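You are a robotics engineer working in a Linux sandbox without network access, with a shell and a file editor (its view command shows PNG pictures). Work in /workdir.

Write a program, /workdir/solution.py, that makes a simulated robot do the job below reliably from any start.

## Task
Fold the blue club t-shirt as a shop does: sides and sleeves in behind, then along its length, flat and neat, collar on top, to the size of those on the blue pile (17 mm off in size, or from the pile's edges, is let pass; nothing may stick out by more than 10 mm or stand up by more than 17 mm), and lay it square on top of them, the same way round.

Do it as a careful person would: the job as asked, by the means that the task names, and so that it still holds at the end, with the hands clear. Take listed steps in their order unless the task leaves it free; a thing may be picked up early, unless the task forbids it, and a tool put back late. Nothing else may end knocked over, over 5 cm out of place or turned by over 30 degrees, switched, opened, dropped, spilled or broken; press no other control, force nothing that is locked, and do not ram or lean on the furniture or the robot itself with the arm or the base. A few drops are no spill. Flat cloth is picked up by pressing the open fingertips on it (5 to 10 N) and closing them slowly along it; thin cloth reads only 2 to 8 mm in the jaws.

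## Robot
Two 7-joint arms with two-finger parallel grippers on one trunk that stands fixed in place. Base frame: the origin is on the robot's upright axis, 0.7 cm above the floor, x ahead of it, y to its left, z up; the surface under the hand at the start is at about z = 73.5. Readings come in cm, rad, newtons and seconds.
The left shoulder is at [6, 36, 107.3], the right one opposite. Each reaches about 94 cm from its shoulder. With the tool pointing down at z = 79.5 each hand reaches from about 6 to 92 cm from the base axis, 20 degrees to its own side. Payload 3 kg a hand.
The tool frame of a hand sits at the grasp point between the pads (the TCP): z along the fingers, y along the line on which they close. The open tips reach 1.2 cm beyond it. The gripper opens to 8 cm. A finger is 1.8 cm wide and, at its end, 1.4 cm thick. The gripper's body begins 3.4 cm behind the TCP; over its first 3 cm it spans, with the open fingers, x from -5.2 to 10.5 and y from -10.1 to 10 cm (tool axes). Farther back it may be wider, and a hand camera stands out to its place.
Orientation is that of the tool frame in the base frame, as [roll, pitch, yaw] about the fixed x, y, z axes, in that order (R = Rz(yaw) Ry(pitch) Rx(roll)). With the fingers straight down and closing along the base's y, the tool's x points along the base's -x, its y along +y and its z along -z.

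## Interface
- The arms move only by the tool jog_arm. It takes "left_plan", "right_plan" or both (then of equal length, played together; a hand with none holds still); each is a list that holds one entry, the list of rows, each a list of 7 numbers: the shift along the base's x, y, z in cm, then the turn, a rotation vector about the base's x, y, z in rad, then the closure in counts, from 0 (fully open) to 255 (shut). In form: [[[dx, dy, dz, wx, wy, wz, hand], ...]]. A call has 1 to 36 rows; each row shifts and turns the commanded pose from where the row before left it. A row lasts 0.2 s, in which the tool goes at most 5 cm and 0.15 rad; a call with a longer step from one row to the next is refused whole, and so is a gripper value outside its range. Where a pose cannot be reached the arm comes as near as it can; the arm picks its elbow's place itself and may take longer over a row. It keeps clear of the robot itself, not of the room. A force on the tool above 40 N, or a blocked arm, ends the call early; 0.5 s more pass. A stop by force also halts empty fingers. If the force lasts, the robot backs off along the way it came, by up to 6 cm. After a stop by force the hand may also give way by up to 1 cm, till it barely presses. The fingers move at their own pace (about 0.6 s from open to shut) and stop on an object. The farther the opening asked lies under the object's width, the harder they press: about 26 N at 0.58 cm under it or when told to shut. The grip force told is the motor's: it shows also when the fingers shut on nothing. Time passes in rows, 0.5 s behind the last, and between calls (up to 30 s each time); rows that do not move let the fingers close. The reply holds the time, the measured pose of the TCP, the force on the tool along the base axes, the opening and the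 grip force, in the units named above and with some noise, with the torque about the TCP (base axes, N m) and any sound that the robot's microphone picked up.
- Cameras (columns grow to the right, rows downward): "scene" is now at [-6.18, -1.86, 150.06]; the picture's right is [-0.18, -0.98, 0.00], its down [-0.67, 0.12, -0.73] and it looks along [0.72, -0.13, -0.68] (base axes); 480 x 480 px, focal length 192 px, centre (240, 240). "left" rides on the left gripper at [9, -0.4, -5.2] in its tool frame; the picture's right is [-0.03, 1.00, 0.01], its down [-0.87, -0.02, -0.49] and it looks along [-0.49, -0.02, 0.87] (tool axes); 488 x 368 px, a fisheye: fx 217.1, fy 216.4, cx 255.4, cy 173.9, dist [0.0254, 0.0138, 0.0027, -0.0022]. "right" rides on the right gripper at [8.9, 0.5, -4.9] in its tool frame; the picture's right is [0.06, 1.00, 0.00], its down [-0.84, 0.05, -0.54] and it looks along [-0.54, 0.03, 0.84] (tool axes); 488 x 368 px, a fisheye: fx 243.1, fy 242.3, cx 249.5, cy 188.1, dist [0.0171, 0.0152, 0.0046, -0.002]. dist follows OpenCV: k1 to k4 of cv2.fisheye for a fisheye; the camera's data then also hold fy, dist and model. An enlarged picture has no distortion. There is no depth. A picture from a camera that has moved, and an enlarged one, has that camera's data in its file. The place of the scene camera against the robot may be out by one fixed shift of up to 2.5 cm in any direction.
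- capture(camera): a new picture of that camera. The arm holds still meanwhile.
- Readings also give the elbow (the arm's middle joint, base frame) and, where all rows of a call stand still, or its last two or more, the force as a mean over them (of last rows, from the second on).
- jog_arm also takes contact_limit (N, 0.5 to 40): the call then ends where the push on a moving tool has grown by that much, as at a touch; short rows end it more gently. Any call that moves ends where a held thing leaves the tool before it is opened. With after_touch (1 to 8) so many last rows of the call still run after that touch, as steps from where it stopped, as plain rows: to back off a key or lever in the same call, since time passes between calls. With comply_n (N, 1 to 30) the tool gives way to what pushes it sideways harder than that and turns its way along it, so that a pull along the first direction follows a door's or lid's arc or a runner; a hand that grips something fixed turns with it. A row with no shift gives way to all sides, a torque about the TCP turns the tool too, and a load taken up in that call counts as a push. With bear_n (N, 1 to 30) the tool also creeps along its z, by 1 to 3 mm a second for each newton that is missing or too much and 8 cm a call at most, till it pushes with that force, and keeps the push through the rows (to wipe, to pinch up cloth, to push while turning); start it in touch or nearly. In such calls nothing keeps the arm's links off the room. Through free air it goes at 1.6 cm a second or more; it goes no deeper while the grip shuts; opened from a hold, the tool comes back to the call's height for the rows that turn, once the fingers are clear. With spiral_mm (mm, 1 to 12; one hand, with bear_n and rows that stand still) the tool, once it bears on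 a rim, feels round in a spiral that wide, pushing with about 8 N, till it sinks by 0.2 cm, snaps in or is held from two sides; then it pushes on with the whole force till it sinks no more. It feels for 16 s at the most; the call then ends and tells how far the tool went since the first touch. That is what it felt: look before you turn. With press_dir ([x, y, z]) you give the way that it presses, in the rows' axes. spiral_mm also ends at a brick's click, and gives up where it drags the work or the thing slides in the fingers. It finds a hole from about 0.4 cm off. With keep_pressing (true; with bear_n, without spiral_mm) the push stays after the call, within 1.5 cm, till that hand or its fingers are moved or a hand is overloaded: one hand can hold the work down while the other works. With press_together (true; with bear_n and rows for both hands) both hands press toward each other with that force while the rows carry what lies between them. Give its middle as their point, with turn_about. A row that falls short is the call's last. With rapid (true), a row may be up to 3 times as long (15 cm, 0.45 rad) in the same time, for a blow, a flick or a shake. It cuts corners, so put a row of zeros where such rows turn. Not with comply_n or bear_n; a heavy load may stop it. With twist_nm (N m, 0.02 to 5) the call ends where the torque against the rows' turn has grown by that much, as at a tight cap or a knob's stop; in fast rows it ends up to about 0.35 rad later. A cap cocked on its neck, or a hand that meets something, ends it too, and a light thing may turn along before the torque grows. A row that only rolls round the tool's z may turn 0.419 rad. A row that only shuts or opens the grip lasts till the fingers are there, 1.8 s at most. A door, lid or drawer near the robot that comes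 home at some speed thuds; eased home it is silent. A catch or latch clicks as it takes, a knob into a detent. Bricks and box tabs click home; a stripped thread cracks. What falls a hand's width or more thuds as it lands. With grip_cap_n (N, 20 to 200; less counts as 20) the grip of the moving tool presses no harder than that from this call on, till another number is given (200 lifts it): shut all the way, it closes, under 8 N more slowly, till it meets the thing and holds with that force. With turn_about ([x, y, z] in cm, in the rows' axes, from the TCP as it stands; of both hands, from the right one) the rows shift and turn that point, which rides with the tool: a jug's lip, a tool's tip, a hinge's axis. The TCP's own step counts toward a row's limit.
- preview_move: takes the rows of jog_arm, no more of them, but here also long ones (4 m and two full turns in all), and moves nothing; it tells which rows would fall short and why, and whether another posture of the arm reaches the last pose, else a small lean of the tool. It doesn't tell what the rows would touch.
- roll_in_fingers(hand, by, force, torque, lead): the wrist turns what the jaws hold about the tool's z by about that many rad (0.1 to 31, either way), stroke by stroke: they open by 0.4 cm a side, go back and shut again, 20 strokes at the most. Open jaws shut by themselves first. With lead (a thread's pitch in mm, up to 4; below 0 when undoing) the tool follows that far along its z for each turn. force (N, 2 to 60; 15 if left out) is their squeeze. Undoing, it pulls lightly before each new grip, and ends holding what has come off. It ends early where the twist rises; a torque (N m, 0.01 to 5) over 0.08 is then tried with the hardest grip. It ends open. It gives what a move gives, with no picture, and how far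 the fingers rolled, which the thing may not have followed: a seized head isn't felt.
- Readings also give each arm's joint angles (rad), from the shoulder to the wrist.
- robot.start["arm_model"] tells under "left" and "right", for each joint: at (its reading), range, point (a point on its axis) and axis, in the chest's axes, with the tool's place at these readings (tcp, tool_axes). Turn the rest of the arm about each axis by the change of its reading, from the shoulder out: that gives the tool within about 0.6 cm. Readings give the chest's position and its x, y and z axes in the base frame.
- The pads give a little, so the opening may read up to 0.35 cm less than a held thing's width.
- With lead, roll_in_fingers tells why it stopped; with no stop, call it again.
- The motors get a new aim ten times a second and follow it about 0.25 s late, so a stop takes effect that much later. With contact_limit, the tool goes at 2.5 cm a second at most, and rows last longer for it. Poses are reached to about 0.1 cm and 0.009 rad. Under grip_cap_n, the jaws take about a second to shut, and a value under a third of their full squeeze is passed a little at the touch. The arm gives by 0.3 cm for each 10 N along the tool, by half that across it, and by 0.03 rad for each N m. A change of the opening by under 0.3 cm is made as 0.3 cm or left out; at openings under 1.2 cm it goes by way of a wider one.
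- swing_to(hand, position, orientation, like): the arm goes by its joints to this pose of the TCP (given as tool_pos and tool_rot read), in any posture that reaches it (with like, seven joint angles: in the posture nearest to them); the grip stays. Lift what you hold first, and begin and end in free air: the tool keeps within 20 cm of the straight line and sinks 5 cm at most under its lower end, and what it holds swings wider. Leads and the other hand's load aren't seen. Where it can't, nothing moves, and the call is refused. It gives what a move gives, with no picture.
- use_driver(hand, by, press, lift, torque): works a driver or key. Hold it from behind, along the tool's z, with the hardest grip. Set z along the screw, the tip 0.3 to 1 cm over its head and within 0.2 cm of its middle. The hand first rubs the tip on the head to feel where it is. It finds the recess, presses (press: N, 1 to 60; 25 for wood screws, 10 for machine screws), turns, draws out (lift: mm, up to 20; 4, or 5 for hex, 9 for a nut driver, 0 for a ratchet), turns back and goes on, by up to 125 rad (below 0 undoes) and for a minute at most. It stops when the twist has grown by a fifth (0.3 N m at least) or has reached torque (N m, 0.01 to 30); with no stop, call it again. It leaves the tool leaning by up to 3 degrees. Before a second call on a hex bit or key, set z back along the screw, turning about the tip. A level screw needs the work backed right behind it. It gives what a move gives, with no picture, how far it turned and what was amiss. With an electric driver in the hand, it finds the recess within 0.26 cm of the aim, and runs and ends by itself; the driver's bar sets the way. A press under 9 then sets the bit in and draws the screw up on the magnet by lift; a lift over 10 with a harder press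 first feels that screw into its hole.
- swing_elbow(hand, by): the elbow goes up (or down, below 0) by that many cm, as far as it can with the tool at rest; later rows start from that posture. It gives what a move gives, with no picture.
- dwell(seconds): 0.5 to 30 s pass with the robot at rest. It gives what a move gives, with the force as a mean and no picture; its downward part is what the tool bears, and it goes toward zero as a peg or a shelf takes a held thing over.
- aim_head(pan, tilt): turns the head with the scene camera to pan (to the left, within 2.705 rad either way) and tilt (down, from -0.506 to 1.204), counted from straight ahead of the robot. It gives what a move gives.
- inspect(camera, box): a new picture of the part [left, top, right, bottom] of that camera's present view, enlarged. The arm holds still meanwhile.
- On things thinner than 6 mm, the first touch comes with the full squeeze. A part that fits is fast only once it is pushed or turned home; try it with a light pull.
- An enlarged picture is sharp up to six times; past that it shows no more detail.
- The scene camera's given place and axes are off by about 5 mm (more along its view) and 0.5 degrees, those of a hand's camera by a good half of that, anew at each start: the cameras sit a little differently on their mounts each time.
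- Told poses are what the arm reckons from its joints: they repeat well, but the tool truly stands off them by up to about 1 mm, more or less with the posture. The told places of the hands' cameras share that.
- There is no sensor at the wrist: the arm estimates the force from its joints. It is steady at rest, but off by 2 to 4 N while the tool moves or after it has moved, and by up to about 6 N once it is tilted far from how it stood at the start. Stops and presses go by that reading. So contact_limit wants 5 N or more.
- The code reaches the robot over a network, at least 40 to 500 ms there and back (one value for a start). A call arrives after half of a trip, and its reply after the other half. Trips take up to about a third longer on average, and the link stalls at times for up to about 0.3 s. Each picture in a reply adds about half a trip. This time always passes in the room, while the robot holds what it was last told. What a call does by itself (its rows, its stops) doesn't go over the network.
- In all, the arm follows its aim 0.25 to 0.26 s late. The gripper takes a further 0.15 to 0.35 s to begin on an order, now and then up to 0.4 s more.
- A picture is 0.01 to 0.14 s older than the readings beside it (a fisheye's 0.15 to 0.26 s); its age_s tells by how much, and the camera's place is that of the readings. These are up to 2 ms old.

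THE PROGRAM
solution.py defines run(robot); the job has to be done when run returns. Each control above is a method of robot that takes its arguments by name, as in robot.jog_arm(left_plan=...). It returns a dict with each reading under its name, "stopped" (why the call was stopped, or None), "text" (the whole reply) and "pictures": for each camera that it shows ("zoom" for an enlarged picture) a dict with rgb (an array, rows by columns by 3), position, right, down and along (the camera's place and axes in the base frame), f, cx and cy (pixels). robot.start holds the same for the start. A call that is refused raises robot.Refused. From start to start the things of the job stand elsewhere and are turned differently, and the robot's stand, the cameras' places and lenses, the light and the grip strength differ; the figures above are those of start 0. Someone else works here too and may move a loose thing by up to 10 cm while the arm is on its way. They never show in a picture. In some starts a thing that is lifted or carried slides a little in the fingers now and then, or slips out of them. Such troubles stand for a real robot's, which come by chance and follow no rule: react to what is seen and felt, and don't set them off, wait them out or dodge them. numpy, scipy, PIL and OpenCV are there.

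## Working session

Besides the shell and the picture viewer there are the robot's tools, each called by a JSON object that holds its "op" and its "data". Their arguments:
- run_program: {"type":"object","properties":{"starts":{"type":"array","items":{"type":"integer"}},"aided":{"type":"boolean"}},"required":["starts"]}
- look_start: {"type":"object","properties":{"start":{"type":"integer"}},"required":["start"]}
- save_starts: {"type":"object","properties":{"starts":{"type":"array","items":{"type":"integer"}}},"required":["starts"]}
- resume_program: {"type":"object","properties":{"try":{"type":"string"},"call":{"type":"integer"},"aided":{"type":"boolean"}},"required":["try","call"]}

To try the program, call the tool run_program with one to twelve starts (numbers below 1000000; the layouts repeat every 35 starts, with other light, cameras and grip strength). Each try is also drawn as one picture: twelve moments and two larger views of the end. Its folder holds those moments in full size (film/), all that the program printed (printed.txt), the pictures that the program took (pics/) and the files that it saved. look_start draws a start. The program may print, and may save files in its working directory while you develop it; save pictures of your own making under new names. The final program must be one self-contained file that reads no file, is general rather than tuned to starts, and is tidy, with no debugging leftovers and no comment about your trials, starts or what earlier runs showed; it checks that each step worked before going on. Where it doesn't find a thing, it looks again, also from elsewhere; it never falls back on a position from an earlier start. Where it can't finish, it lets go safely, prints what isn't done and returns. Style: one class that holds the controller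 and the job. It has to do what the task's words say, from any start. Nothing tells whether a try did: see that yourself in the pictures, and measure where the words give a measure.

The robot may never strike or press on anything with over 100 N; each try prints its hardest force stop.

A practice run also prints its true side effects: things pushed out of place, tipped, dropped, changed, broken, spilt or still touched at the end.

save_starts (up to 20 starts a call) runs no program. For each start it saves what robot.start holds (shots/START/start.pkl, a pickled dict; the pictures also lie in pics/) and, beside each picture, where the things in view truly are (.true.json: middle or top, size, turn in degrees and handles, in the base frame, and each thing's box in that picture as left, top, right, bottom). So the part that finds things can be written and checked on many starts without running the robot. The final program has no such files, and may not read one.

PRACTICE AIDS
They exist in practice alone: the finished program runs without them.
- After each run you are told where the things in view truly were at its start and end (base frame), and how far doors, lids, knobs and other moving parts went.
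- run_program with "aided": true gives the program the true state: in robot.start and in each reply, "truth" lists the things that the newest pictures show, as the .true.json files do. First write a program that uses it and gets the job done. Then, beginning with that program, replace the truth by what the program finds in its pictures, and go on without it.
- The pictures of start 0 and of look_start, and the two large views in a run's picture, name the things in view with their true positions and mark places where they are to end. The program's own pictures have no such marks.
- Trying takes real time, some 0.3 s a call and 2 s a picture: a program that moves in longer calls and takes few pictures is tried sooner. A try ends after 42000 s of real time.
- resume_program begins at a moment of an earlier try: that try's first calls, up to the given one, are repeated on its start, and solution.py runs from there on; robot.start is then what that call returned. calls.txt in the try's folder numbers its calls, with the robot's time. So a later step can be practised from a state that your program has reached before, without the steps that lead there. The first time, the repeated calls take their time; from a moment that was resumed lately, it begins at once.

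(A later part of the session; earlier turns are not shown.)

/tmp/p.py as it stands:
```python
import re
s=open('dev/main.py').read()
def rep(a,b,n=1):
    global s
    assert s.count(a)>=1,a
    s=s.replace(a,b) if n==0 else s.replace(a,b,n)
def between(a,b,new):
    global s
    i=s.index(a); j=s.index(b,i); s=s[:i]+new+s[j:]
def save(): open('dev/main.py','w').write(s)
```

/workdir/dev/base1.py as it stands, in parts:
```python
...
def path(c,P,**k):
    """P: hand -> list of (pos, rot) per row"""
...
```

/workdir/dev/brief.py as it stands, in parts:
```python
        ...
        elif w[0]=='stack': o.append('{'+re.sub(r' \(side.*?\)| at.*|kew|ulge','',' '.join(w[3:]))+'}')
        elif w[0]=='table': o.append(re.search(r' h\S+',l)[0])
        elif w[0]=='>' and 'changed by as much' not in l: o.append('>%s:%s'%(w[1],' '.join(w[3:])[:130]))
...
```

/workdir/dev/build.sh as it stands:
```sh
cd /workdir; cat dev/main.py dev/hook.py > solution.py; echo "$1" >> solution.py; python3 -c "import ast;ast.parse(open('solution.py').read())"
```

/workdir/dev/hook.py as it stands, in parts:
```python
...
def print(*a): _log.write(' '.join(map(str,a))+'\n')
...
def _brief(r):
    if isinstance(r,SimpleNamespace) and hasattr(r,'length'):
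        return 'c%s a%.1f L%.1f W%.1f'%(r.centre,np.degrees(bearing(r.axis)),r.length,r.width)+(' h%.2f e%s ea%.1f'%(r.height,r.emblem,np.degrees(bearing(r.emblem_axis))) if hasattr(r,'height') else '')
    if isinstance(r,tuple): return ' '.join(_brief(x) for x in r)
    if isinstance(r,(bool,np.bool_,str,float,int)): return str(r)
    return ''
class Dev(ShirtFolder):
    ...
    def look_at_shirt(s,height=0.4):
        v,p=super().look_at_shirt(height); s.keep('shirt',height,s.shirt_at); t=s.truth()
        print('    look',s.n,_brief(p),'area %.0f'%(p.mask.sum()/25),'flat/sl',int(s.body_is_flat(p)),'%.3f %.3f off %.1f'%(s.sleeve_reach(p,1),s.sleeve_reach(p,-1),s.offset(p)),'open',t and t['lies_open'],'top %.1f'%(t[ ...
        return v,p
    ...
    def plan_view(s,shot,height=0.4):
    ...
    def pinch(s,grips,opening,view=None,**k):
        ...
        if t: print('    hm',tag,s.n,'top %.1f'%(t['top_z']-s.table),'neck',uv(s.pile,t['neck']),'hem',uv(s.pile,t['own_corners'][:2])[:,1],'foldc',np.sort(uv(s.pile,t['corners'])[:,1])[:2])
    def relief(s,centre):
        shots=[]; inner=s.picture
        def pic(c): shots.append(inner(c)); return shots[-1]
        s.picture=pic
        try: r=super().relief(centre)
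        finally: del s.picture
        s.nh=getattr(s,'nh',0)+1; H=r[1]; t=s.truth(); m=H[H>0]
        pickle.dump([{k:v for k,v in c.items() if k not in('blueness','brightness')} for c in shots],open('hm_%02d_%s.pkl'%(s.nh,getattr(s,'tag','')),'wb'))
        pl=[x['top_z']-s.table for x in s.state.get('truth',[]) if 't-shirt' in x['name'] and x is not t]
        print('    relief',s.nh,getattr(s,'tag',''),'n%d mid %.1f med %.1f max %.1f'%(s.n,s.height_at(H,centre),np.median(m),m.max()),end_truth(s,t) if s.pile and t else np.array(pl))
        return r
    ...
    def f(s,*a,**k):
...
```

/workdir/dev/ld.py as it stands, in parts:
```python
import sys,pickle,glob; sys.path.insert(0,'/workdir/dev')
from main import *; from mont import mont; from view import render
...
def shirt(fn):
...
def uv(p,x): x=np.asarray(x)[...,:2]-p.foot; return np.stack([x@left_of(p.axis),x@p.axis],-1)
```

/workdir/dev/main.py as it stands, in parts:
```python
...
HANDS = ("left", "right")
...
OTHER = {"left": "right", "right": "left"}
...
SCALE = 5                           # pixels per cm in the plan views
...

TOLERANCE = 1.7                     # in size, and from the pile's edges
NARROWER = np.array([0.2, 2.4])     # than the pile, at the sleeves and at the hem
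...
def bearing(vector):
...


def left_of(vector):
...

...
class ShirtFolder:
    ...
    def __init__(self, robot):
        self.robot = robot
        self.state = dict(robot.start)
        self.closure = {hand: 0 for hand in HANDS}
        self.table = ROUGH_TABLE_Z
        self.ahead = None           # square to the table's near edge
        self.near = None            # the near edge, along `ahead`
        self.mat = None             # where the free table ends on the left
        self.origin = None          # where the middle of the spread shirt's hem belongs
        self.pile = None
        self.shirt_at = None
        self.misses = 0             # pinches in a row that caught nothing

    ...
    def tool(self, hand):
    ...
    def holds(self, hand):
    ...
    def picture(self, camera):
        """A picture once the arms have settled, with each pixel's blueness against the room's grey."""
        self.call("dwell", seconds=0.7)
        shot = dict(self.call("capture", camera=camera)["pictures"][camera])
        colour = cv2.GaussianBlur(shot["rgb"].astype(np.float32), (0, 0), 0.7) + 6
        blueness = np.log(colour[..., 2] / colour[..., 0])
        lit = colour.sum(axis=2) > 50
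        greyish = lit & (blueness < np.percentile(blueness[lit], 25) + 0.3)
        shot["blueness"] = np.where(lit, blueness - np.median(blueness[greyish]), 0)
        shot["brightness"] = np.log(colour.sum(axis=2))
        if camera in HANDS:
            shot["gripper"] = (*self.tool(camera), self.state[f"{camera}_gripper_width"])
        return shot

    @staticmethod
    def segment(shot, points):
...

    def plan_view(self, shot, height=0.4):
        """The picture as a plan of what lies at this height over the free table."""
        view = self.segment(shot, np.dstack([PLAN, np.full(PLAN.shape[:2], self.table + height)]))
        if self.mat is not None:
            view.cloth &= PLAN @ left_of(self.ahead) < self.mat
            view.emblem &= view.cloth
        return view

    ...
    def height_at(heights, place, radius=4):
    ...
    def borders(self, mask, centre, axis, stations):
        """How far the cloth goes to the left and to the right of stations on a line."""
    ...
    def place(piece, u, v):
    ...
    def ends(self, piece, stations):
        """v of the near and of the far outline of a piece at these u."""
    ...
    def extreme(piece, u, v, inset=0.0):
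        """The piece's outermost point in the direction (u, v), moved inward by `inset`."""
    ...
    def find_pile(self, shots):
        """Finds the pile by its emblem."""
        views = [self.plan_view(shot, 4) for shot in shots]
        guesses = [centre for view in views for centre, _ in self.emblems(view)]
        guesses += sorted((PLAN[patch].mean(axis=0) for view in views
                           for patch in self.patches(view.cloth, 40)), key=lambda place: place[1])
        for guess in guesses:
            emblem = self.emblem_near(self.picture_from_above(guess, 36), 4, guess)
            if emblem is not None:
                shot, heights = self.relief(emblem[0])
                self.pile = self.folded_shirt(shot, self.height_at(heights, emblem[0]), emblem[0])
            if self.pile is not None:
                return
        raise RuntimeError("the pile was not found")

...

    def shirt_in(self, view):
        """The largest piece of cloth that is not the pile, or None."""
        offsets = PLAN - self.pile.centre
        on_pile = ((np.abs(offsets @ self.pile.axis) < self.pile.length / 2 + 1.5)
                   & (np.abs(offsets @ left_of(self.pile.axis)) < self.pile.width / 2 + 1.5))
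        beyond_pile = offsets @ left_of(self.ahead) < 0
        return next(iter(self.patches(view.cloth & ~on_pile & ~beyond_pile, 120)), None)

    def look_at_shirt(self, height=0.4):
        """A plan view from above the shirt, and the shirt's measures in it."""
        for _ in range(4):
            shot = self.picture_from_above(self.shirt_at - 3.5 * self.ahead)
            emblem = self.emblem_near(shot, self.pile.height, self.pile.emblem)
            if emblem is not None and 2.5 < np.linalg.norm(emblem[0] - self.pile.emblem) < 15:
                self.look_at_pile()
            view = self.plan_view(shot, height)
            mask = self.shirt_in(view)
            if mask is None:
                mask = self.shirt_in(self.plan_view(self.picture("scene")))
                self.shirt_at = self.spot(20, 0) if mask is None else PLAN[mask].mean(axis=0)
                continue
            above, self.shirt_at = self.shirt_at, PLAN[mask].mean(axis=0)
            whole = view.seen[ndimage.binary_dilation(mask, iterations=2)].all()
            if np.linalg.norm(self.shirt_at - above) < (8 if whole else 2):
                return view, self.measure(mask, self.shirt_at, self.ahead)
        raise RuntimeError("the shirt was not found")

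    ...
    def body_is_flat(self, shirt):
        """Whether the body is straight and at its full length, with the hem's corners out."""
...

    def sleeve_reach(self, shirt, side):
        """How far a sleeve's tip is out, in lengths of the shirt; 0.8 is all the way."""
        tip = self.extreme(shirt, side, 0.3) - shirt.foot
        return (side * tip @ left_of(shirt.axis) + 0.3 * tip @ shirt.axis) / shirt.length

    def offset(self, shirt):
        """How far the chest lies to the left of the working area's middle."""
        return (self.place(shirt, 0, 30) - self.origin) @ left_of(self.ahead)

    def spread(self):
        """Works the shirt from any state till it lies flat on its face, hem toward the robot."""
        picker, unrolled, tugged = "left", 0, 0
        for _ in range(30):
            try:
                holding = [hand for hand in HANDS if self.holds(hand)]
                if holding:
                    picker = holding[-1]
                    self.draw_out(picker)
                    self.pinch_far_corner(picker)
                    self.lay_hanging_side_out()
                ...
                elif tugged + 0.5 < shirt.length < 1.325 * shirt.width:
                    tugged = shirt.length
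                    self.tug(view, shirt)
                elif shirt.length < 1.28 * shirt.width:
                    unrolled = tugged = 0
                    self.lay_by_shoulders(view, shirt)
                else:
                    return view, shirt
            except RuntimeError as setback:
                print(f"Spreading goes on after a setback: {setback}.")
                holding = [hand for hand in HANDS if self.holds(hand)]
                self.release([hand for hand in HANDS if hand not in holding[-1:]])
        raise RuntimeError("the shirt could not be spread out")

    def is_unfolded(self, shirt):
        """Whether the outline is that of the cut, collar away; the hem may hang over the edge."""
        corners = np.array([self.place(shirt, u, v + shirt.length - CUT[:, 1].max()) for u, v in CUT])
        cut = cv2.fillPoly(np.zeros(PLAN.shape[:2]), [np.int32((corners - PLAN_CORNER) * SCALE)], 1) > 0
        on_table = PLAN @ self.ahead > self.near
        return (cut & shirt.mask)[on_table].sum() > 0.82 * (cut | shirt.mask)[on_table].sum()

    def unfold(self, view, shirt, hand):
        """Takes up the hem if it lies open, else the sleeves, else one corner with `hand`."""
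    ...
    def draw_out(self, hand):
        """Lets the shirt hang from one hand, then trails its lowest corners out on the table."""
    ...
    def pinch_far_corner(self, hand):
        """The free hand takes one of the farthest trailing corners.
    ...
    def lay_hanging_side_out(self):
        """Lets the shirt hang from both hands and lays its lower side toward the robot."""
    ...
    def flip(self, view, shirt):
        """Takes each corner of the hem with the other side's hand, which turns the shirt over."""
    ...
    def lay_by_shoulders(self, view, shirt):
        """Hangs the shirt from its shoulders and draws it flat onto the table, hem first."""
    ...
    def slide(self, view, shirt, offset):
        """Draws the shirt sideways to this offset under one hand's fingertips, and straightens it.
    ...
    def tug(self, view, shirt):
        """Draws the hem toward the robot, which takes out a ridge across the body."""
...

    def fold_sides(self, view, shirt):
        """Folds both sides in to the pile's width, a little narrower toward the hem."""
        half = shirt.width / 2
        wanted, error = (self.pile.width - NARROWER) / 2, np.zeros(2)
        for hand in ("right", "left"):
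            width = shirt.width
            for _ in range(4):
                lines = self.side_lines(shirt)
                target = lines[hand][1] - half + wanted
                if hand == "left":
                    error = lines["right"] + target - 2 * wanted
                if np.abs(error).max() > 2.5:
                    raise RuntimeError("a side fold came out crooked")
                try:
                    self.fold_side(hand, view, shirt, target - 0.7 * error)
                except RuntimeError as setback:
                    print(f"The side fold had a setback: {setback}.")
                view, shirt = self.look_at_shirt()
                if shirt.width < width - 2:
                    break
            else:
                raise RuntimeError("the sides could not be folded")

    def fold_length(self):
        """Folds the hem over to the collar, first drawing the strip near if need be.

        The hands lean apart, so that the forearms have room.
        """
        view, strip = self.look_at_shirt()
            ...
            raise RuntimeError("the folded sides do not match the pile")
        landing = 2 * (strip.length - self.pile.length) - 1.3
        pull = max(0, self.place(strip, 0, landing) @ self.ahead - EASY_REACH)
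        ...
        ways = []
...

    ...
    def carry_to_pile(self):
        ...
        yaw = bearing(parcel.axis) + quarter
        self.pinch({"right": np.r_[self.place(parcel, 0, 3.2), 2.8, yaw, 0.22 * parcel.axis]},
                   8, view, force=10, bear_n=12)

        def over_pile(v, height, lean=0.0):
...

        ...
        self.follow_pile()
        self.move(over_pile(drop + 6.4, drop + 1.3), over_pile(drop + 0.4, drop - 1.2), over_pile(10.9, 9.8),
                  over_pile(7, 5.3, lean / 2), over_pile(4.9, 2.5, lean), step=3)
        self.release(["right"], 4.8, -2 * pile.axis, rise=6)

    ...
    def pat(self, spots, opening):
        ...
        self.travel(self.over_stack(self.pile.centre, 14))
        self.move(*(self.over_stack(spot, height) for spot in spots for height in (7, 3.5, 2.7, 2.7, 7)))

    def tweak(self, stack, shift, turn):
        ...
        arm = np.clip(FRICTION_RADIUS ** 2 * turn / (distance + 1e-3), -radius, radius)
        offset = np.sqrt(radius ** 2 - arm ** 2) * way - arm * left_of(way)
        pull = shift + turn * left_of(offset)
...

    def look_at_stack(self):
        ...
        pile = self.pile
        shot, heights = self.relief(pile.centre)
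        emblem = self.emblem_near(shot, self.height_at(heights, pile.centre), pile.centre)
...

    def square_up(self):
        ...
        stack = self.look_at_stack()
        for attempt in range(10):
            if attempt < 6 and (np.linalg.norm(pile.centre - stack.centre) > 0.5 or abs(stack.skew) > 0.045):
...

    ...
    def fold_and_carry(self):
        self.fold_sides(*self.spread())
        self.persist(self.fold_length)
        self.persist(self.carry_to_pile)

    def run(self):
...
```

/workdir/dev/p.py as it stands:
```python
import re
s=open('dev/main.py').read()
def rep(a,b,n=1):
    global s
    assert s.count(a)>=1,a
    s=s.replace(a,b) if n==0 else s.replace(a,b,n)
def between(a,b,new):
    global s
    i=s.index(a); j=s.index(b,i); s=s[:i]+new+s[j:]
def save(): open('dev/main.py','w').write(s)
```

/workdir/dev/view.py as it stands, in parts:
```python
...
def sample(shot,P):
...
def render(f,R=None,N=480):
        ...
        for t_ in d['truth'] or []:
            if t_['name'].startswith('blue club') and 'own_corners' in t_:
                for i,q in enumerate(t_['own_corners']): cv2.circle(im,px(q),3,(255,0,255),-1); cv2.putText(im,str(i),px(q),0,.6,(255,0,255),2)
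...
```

View /tmp/m.png

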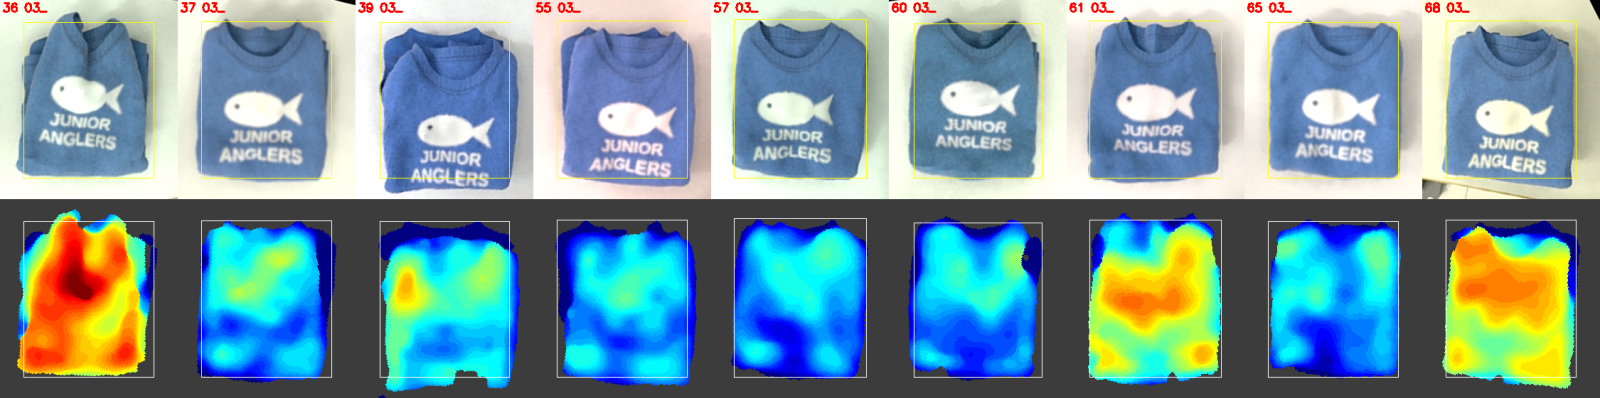

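```bash
cd /workdir && cat > /tmp/sk.py <<'E'
import sys,os,re; sys.path.insert(0,'/workdir/dev')
from ld import *
from view import sample
ims=[]
for r in sys.argv[1:]:
    fs=sorted(glob.glob(r+'/v*.pkl')); o=[i for i,x in enumerate(fs) if 'over' in x]
    if not o: continue
    i=o[-1]; f,d,v,p=shirt(fs[i-1]); j=i-3
    while 'shirt' not in fs[j] or shirt(fs[j])[3].length<33: j-=1
    f2,d2,v2,st=shirt(fs[j])
    U=np.linspace(-6,6,25); sl=np.degrees(np.polyfit(U,f.ends(p,U)[0],1)[0]); T=d['T']
    print(r[5:],'parcel-strip axis %.1f foldslope %.1f'%(np.degrees(bearing(p.axis)-bearing(st.axis)),sl),'L%.1f W%.1f'%(p.length,p.width),'neck',uv(p,T['neck']),'hem',uv(p,T['own_corners'][:2]).ravel(),'strip neck',uv(st,d2['T']['neck']),'turn %.0f'%np.degrees(d['pinch'][0][3]-bearing(p.axis)))
    col=[]
    for ff,dd,pp,v0 in((f2,d2,st,-2),(f,d,p,-2)):
        V,U=np.meshgrid(np.arange(46 if pp is st else 26,v0,-.14),np.arange(12,-12,-.14),indexing='ij'); P=pp.foot+U[...,None]*left_of(pp.axis)+V[...,None]*pp.axis
        c=sample(dd['shot'],np.dstack([P,U*0+ff.table+1])).astype(float); col.append(np.uint8(255*(c/np.percentile(c,80)).clip(0,1)**.8))
    im=np.vstack(col); cv2.putText(im,r.split('start')[1],(3,16),0,.55,(0,0,255),2); ims.append(im)
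cv2.imwrite('/tmp/m.png',np.hstack(ims))
E
cp /tmp/sk.py dev/sk.py; python3 dev/sk.py runs/046_*
```

```text
046_start36 parcel-strip axis -0.4 foldslope -2.5 L22.1 W18.3 neck [-1.4 19.1] hem [-0.9 21.1  1.9 21.4] strip neck [-1.1 42.4] turn 90
046_start37 parcel-strip axis 2.0 foldslope 2.5 L21.5 W18.1 neck [-1.3 19.2] hem [-5.3 19.6 -0.4 20.4] strip neck [-1.3 41.7] turn 90
046_start39 parcel-strip axis 2.6 foldslope 2.9 L22.5 W18.0 neck [-0.  17.4] hem [-5.7 18.1 -0.2 21.7] strip neck [ 0.2 39.1] turn 90
046_start55 parcel-strip axis -0.9 foldslope -1.7 L21.7 W18.1 neck [ 0.5 18.5] hem [-1.3 20.9  1.3 20.9] strip neck [ 0.3 41.8] turn 90
046_start57 parcel-strip axis -0.8 foldslope -1.4 L21.4 W18.4 neck [-1.7 19.4] hem [-2.3 22.2  1.1 20.3] strip neck [-2. 42.] turn 90
046_start60 parcel-strip axis 0.8 foldslope -1.1 L20.8 W18.0 neck [-0.6 19.3] hem [-2.3 20.2  1.3 20.2] strip neck [-0.7 42.2] turn -90
046_start61 parcel-strip axis 3.0 foldslope 5.7 L21.9 W19.7 neck [-0.2 20.7] hem [-6.8 17.8  0.6 21.3] strip neck [ 0.2 42.5] turn 90
046_start65 parcel-strip axis -1.4 foldslope -1.6 L21.3 W18.1 neck [ 0.5 19. ] hem [ 0.3 20.6  2.4 21.3] strip neck [ 0.8 41.6] turn 90
046_start68 parcel-strip axis 0.4 foldslope -2.9 L22.0 W18.5 neck [-0.4 19.2] hem [-0.  20.6  0.8 20.7] strip neck [-0.1 42.5] turn 90
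```

View /tmp/m.png

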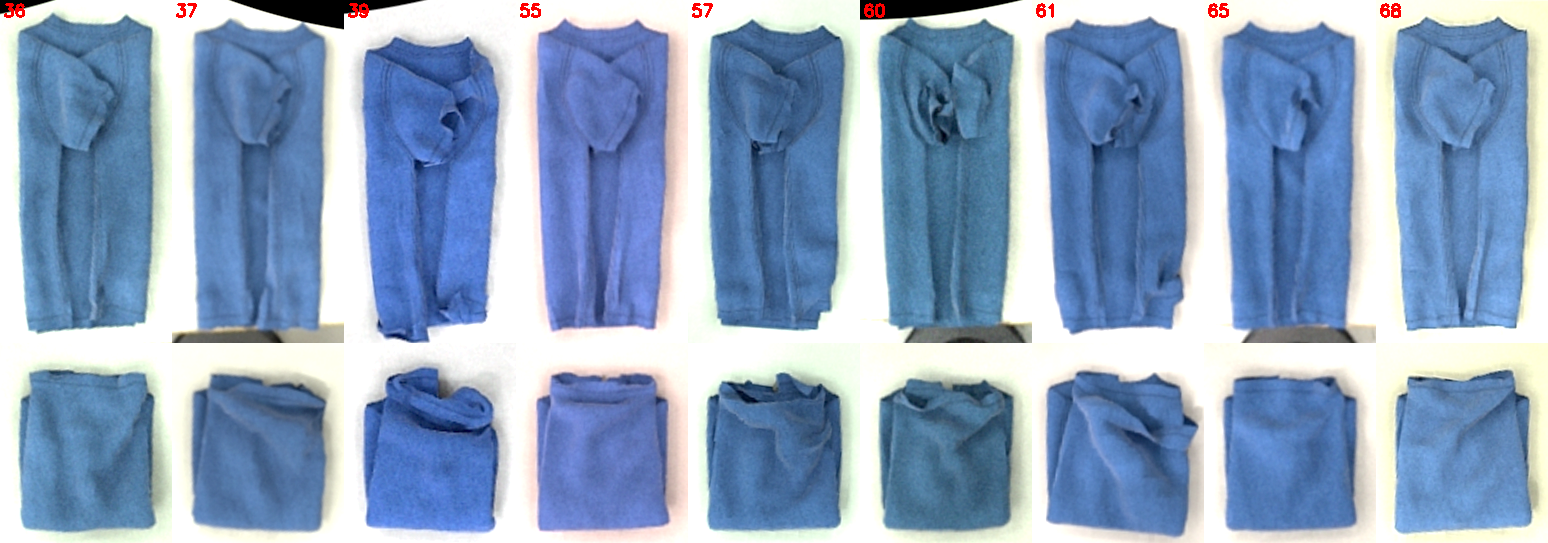

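```bash
cd /workdir && python3 - <<'E'
exec(open('dev/p.py').read())
rep('''TOLERANCE = 1.7 ''','''FLAT = 0.4                          # the height of the spread shirt
TOLERANCE = 1.7 ''')
rep('''        self.ahead = None ''','''        self.camera_shift = 0.0     # of the right hand's camera, along its view
        self.ahead = None ''')
rep('''            shot["gripper"] = (*self.tool(camera), self.state[f"{camera}_gripper_width"])
''','''            shot["gripper"] = (*self.tool(camera), self.state[f"{camera}_gripper_width"])
        if camera == "right":
            shot["position"] = shot["position"] + self.camera_shift * np.asarray(shot["along"])
''')
rep('def plan_view(self, shot, height=0.4)','def plan_view(self, shot, height=FLAT)')
rep('def look_at_shirt(self, height=0.4)','def look_at_shirt(self, height=FLAT)')
rep('self.relief(emblem[0])','self.relief(emblem[0], 0, 10)')
rep('''    def shirt_in(self, view):''','''    def calibrate(self):
        """Corrects the right camera's place, and the pile's height with it, by the spread shirt."""
        shot, heights = self.relief(self.shirt_at, -2.5, 3.5)
        error = self.height_at(heights, self.shirt_at, 10) - FLAT
        self.camera_shift -= error / shot["along"][2]
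        self.pile.height -= error

    def shirt_in(self, view):''')
between('    def sleeve_reach','    def offset','''    def sleeve_reach(self, shirt, side):
        """How far a sleeve's tip is out from the collar, in widths of the body; 0.69 is all the way."""
        tip = self.extreme(shirt, side, 0.3) - self.place(shirt, 0, shirt.length)
        return (side * tip @ left_of(shirt.axis) + 0.3 * tip @ shirt.axis) / shirt.width

''')
between('        picker, unrolled, tugged = "left", 0, 0','            except RuntimeError as setback:','''        picker, laid, unrolled, tugged = "left", False, 0, 0
        for _ in range(40):
            try:
                holding = [hand for hand in HANDS if self.holds(hand)]
                if holding:
                    picker, laid = holding[-1], False
                    self.draw_out(picker)
                    self.pinch_far_corner(picker)
                    self.lay_hanging_side_out()
                view, shirt = self.look_at_shirt()
                sleeves = [self.sleeve_reach(shirt, side) for side in (1, -1)]
                face_up = (view.emblem & shirt.mask).sum() > 8 * SCALE ** 2
                if self.likeness(shirt) < (0.74 if laid else 0.82):
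                    laid = False
                    self.unfold(view, shirt, OTHER[picker])
                elif face_up and shirt.foot @ self.ahead > self.near:
                    laid = False
                    self.flip(view, shirt)
                elif self.offset(shirt) > 6:
                    self.slide(view, shirt, -1)
                elif face_up or not laid or not self.body_is_flat(shirt):
                    self.lay_by_shoulders(view, shirt)
                    laid, unrolled, tugged = True, 0, 0
                elif min(sleeves) < 0.625 and sum(sleeves) > unrolled + 0.025 and not tugged:
                    self.slide(view, shirt, min(12, self.mat - 18 - self.origin @ left_of(self.ahead)))
                    unrolled = sum(sleeves)
                elif not -5 < self.offset(shirt) < 2.5:
                    self.slide(view, shirt, -1)
                    tugged = 0
                elif tugged + 0.5 < shirt.length < 1.325 * shirt.width:
                    self.tug(view, shirt)
                    tugged = shirt.length
                elif shirt.length < 1.28 * shirt.width:
                    laid = False
                else:
                    return
''')
rep('''    def is_unfolded(self, shirt):
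        """Whether the outline is that of the cut, collar away; the hem may hang over the edge."""''','''    def likeness(self, shirt):
        """How much the outline is that of the cut, collar away; the hem may hang over the edge."""''')
rep('(cut & shirt.mask)[on_table].sum() > 0.82 * (cut | shirt.mask)[on_table].sum()','(cut & shirt.mask)[on_table].sum() / (cut | shirt.mask)[on_table].sum()')
rep('''    def fold_sides(self, view, shirt):
        """Folds both sides in to the pile's width, a little narrower toward the hem."""
''','''    def fold_sides(self):
        """Folds both sides in to the pile's width, a little narrower toward the hem."""
        view, shirt = self.look_at_shirt()
''')
rep('''        self.fold_sides(*self.spread())
''','''        self.spread()
        self.calibrate()
        self.fold_sides()
''')
rep('self.pile.length) - 1.3','self.pile.length) - 2.3')
rep('''        self.pinch({"right": np.r_[self.place(parcel, 0, 3.2), 2.8, yaw, 0.22 * parcel.axis]},''','''        left, right = self.borders(parcel.mask, parcel.foot, parcel.axis, np.arange(2, 8)).values()
        middle = np.median(left - right) / 2 - 0.3
        self.pinch({"right": np.r_[self.place(parcel, middle, 3.5), 2.8, yaw, 0.22 * parcel.axis]},''')
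rep('''over_pile(drop + 6.4, drop + 1.3), over_pile(drop + 0.4, drop - 1.2), over_pile(10.9, 9.8),
                  over_pile(7, 5.3, lean / 2), over_pile(4.9, 2.5, lean), step=3)''','''over_pile(drop + 6.6, drop + 0.8), over_pile(drop + 0.6, drop - 1.7), over_pile(11.1, 9.3),
                  over_pile(7.2, 4.8, lean / 2), over_pile(5.1, 2, lean), step=3)''')
rep('(7, 3.5, 2.7, 2.7, 7)','(6.5, 2.7, 1.8, 1.8, 6.5)')
rep('np.sqrt(radius ** 2 - arm ** 2)','np.sqrt(max(radius ** 2 - arm ** 2, 0))')
rep('self.relief(pile.centre)','self.relief(pile.centre, 0, pile.height + 7)')
rep('for attempt in range(10):','for attempt in range(0):')
save()
s=open('dev/hook.py').read()
s=s.replace('def relief(s,centre):','def relief(s,centre,*a):').replace('super().relief(centre)','super().relief(centre,*(a or (0,11)))').replace("m=H[H>0]","m=H[H!=0]")
s=s.replace("'%.3f %.3f off","'%.3f %.3f off")
open('dev/hook.py','w').write(s)
s=open('dev/brief.py').read()
s=s.replace("        elif w[0]=='table'","        elif w[0]=='relief' and 'top' in w: o.append('cal'+w[w.index('mid')+1] if float(w[w.index('mid')+1])<2.5 else re.sub(r'\\s+',' ',l[l.index('med'):]))\n        elif w[0]=='table'")
open('dev/brief.py','w').write(s)
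E
sh dev/build.sh "Dev.REAL=5500"
```

```text
(no output)
```

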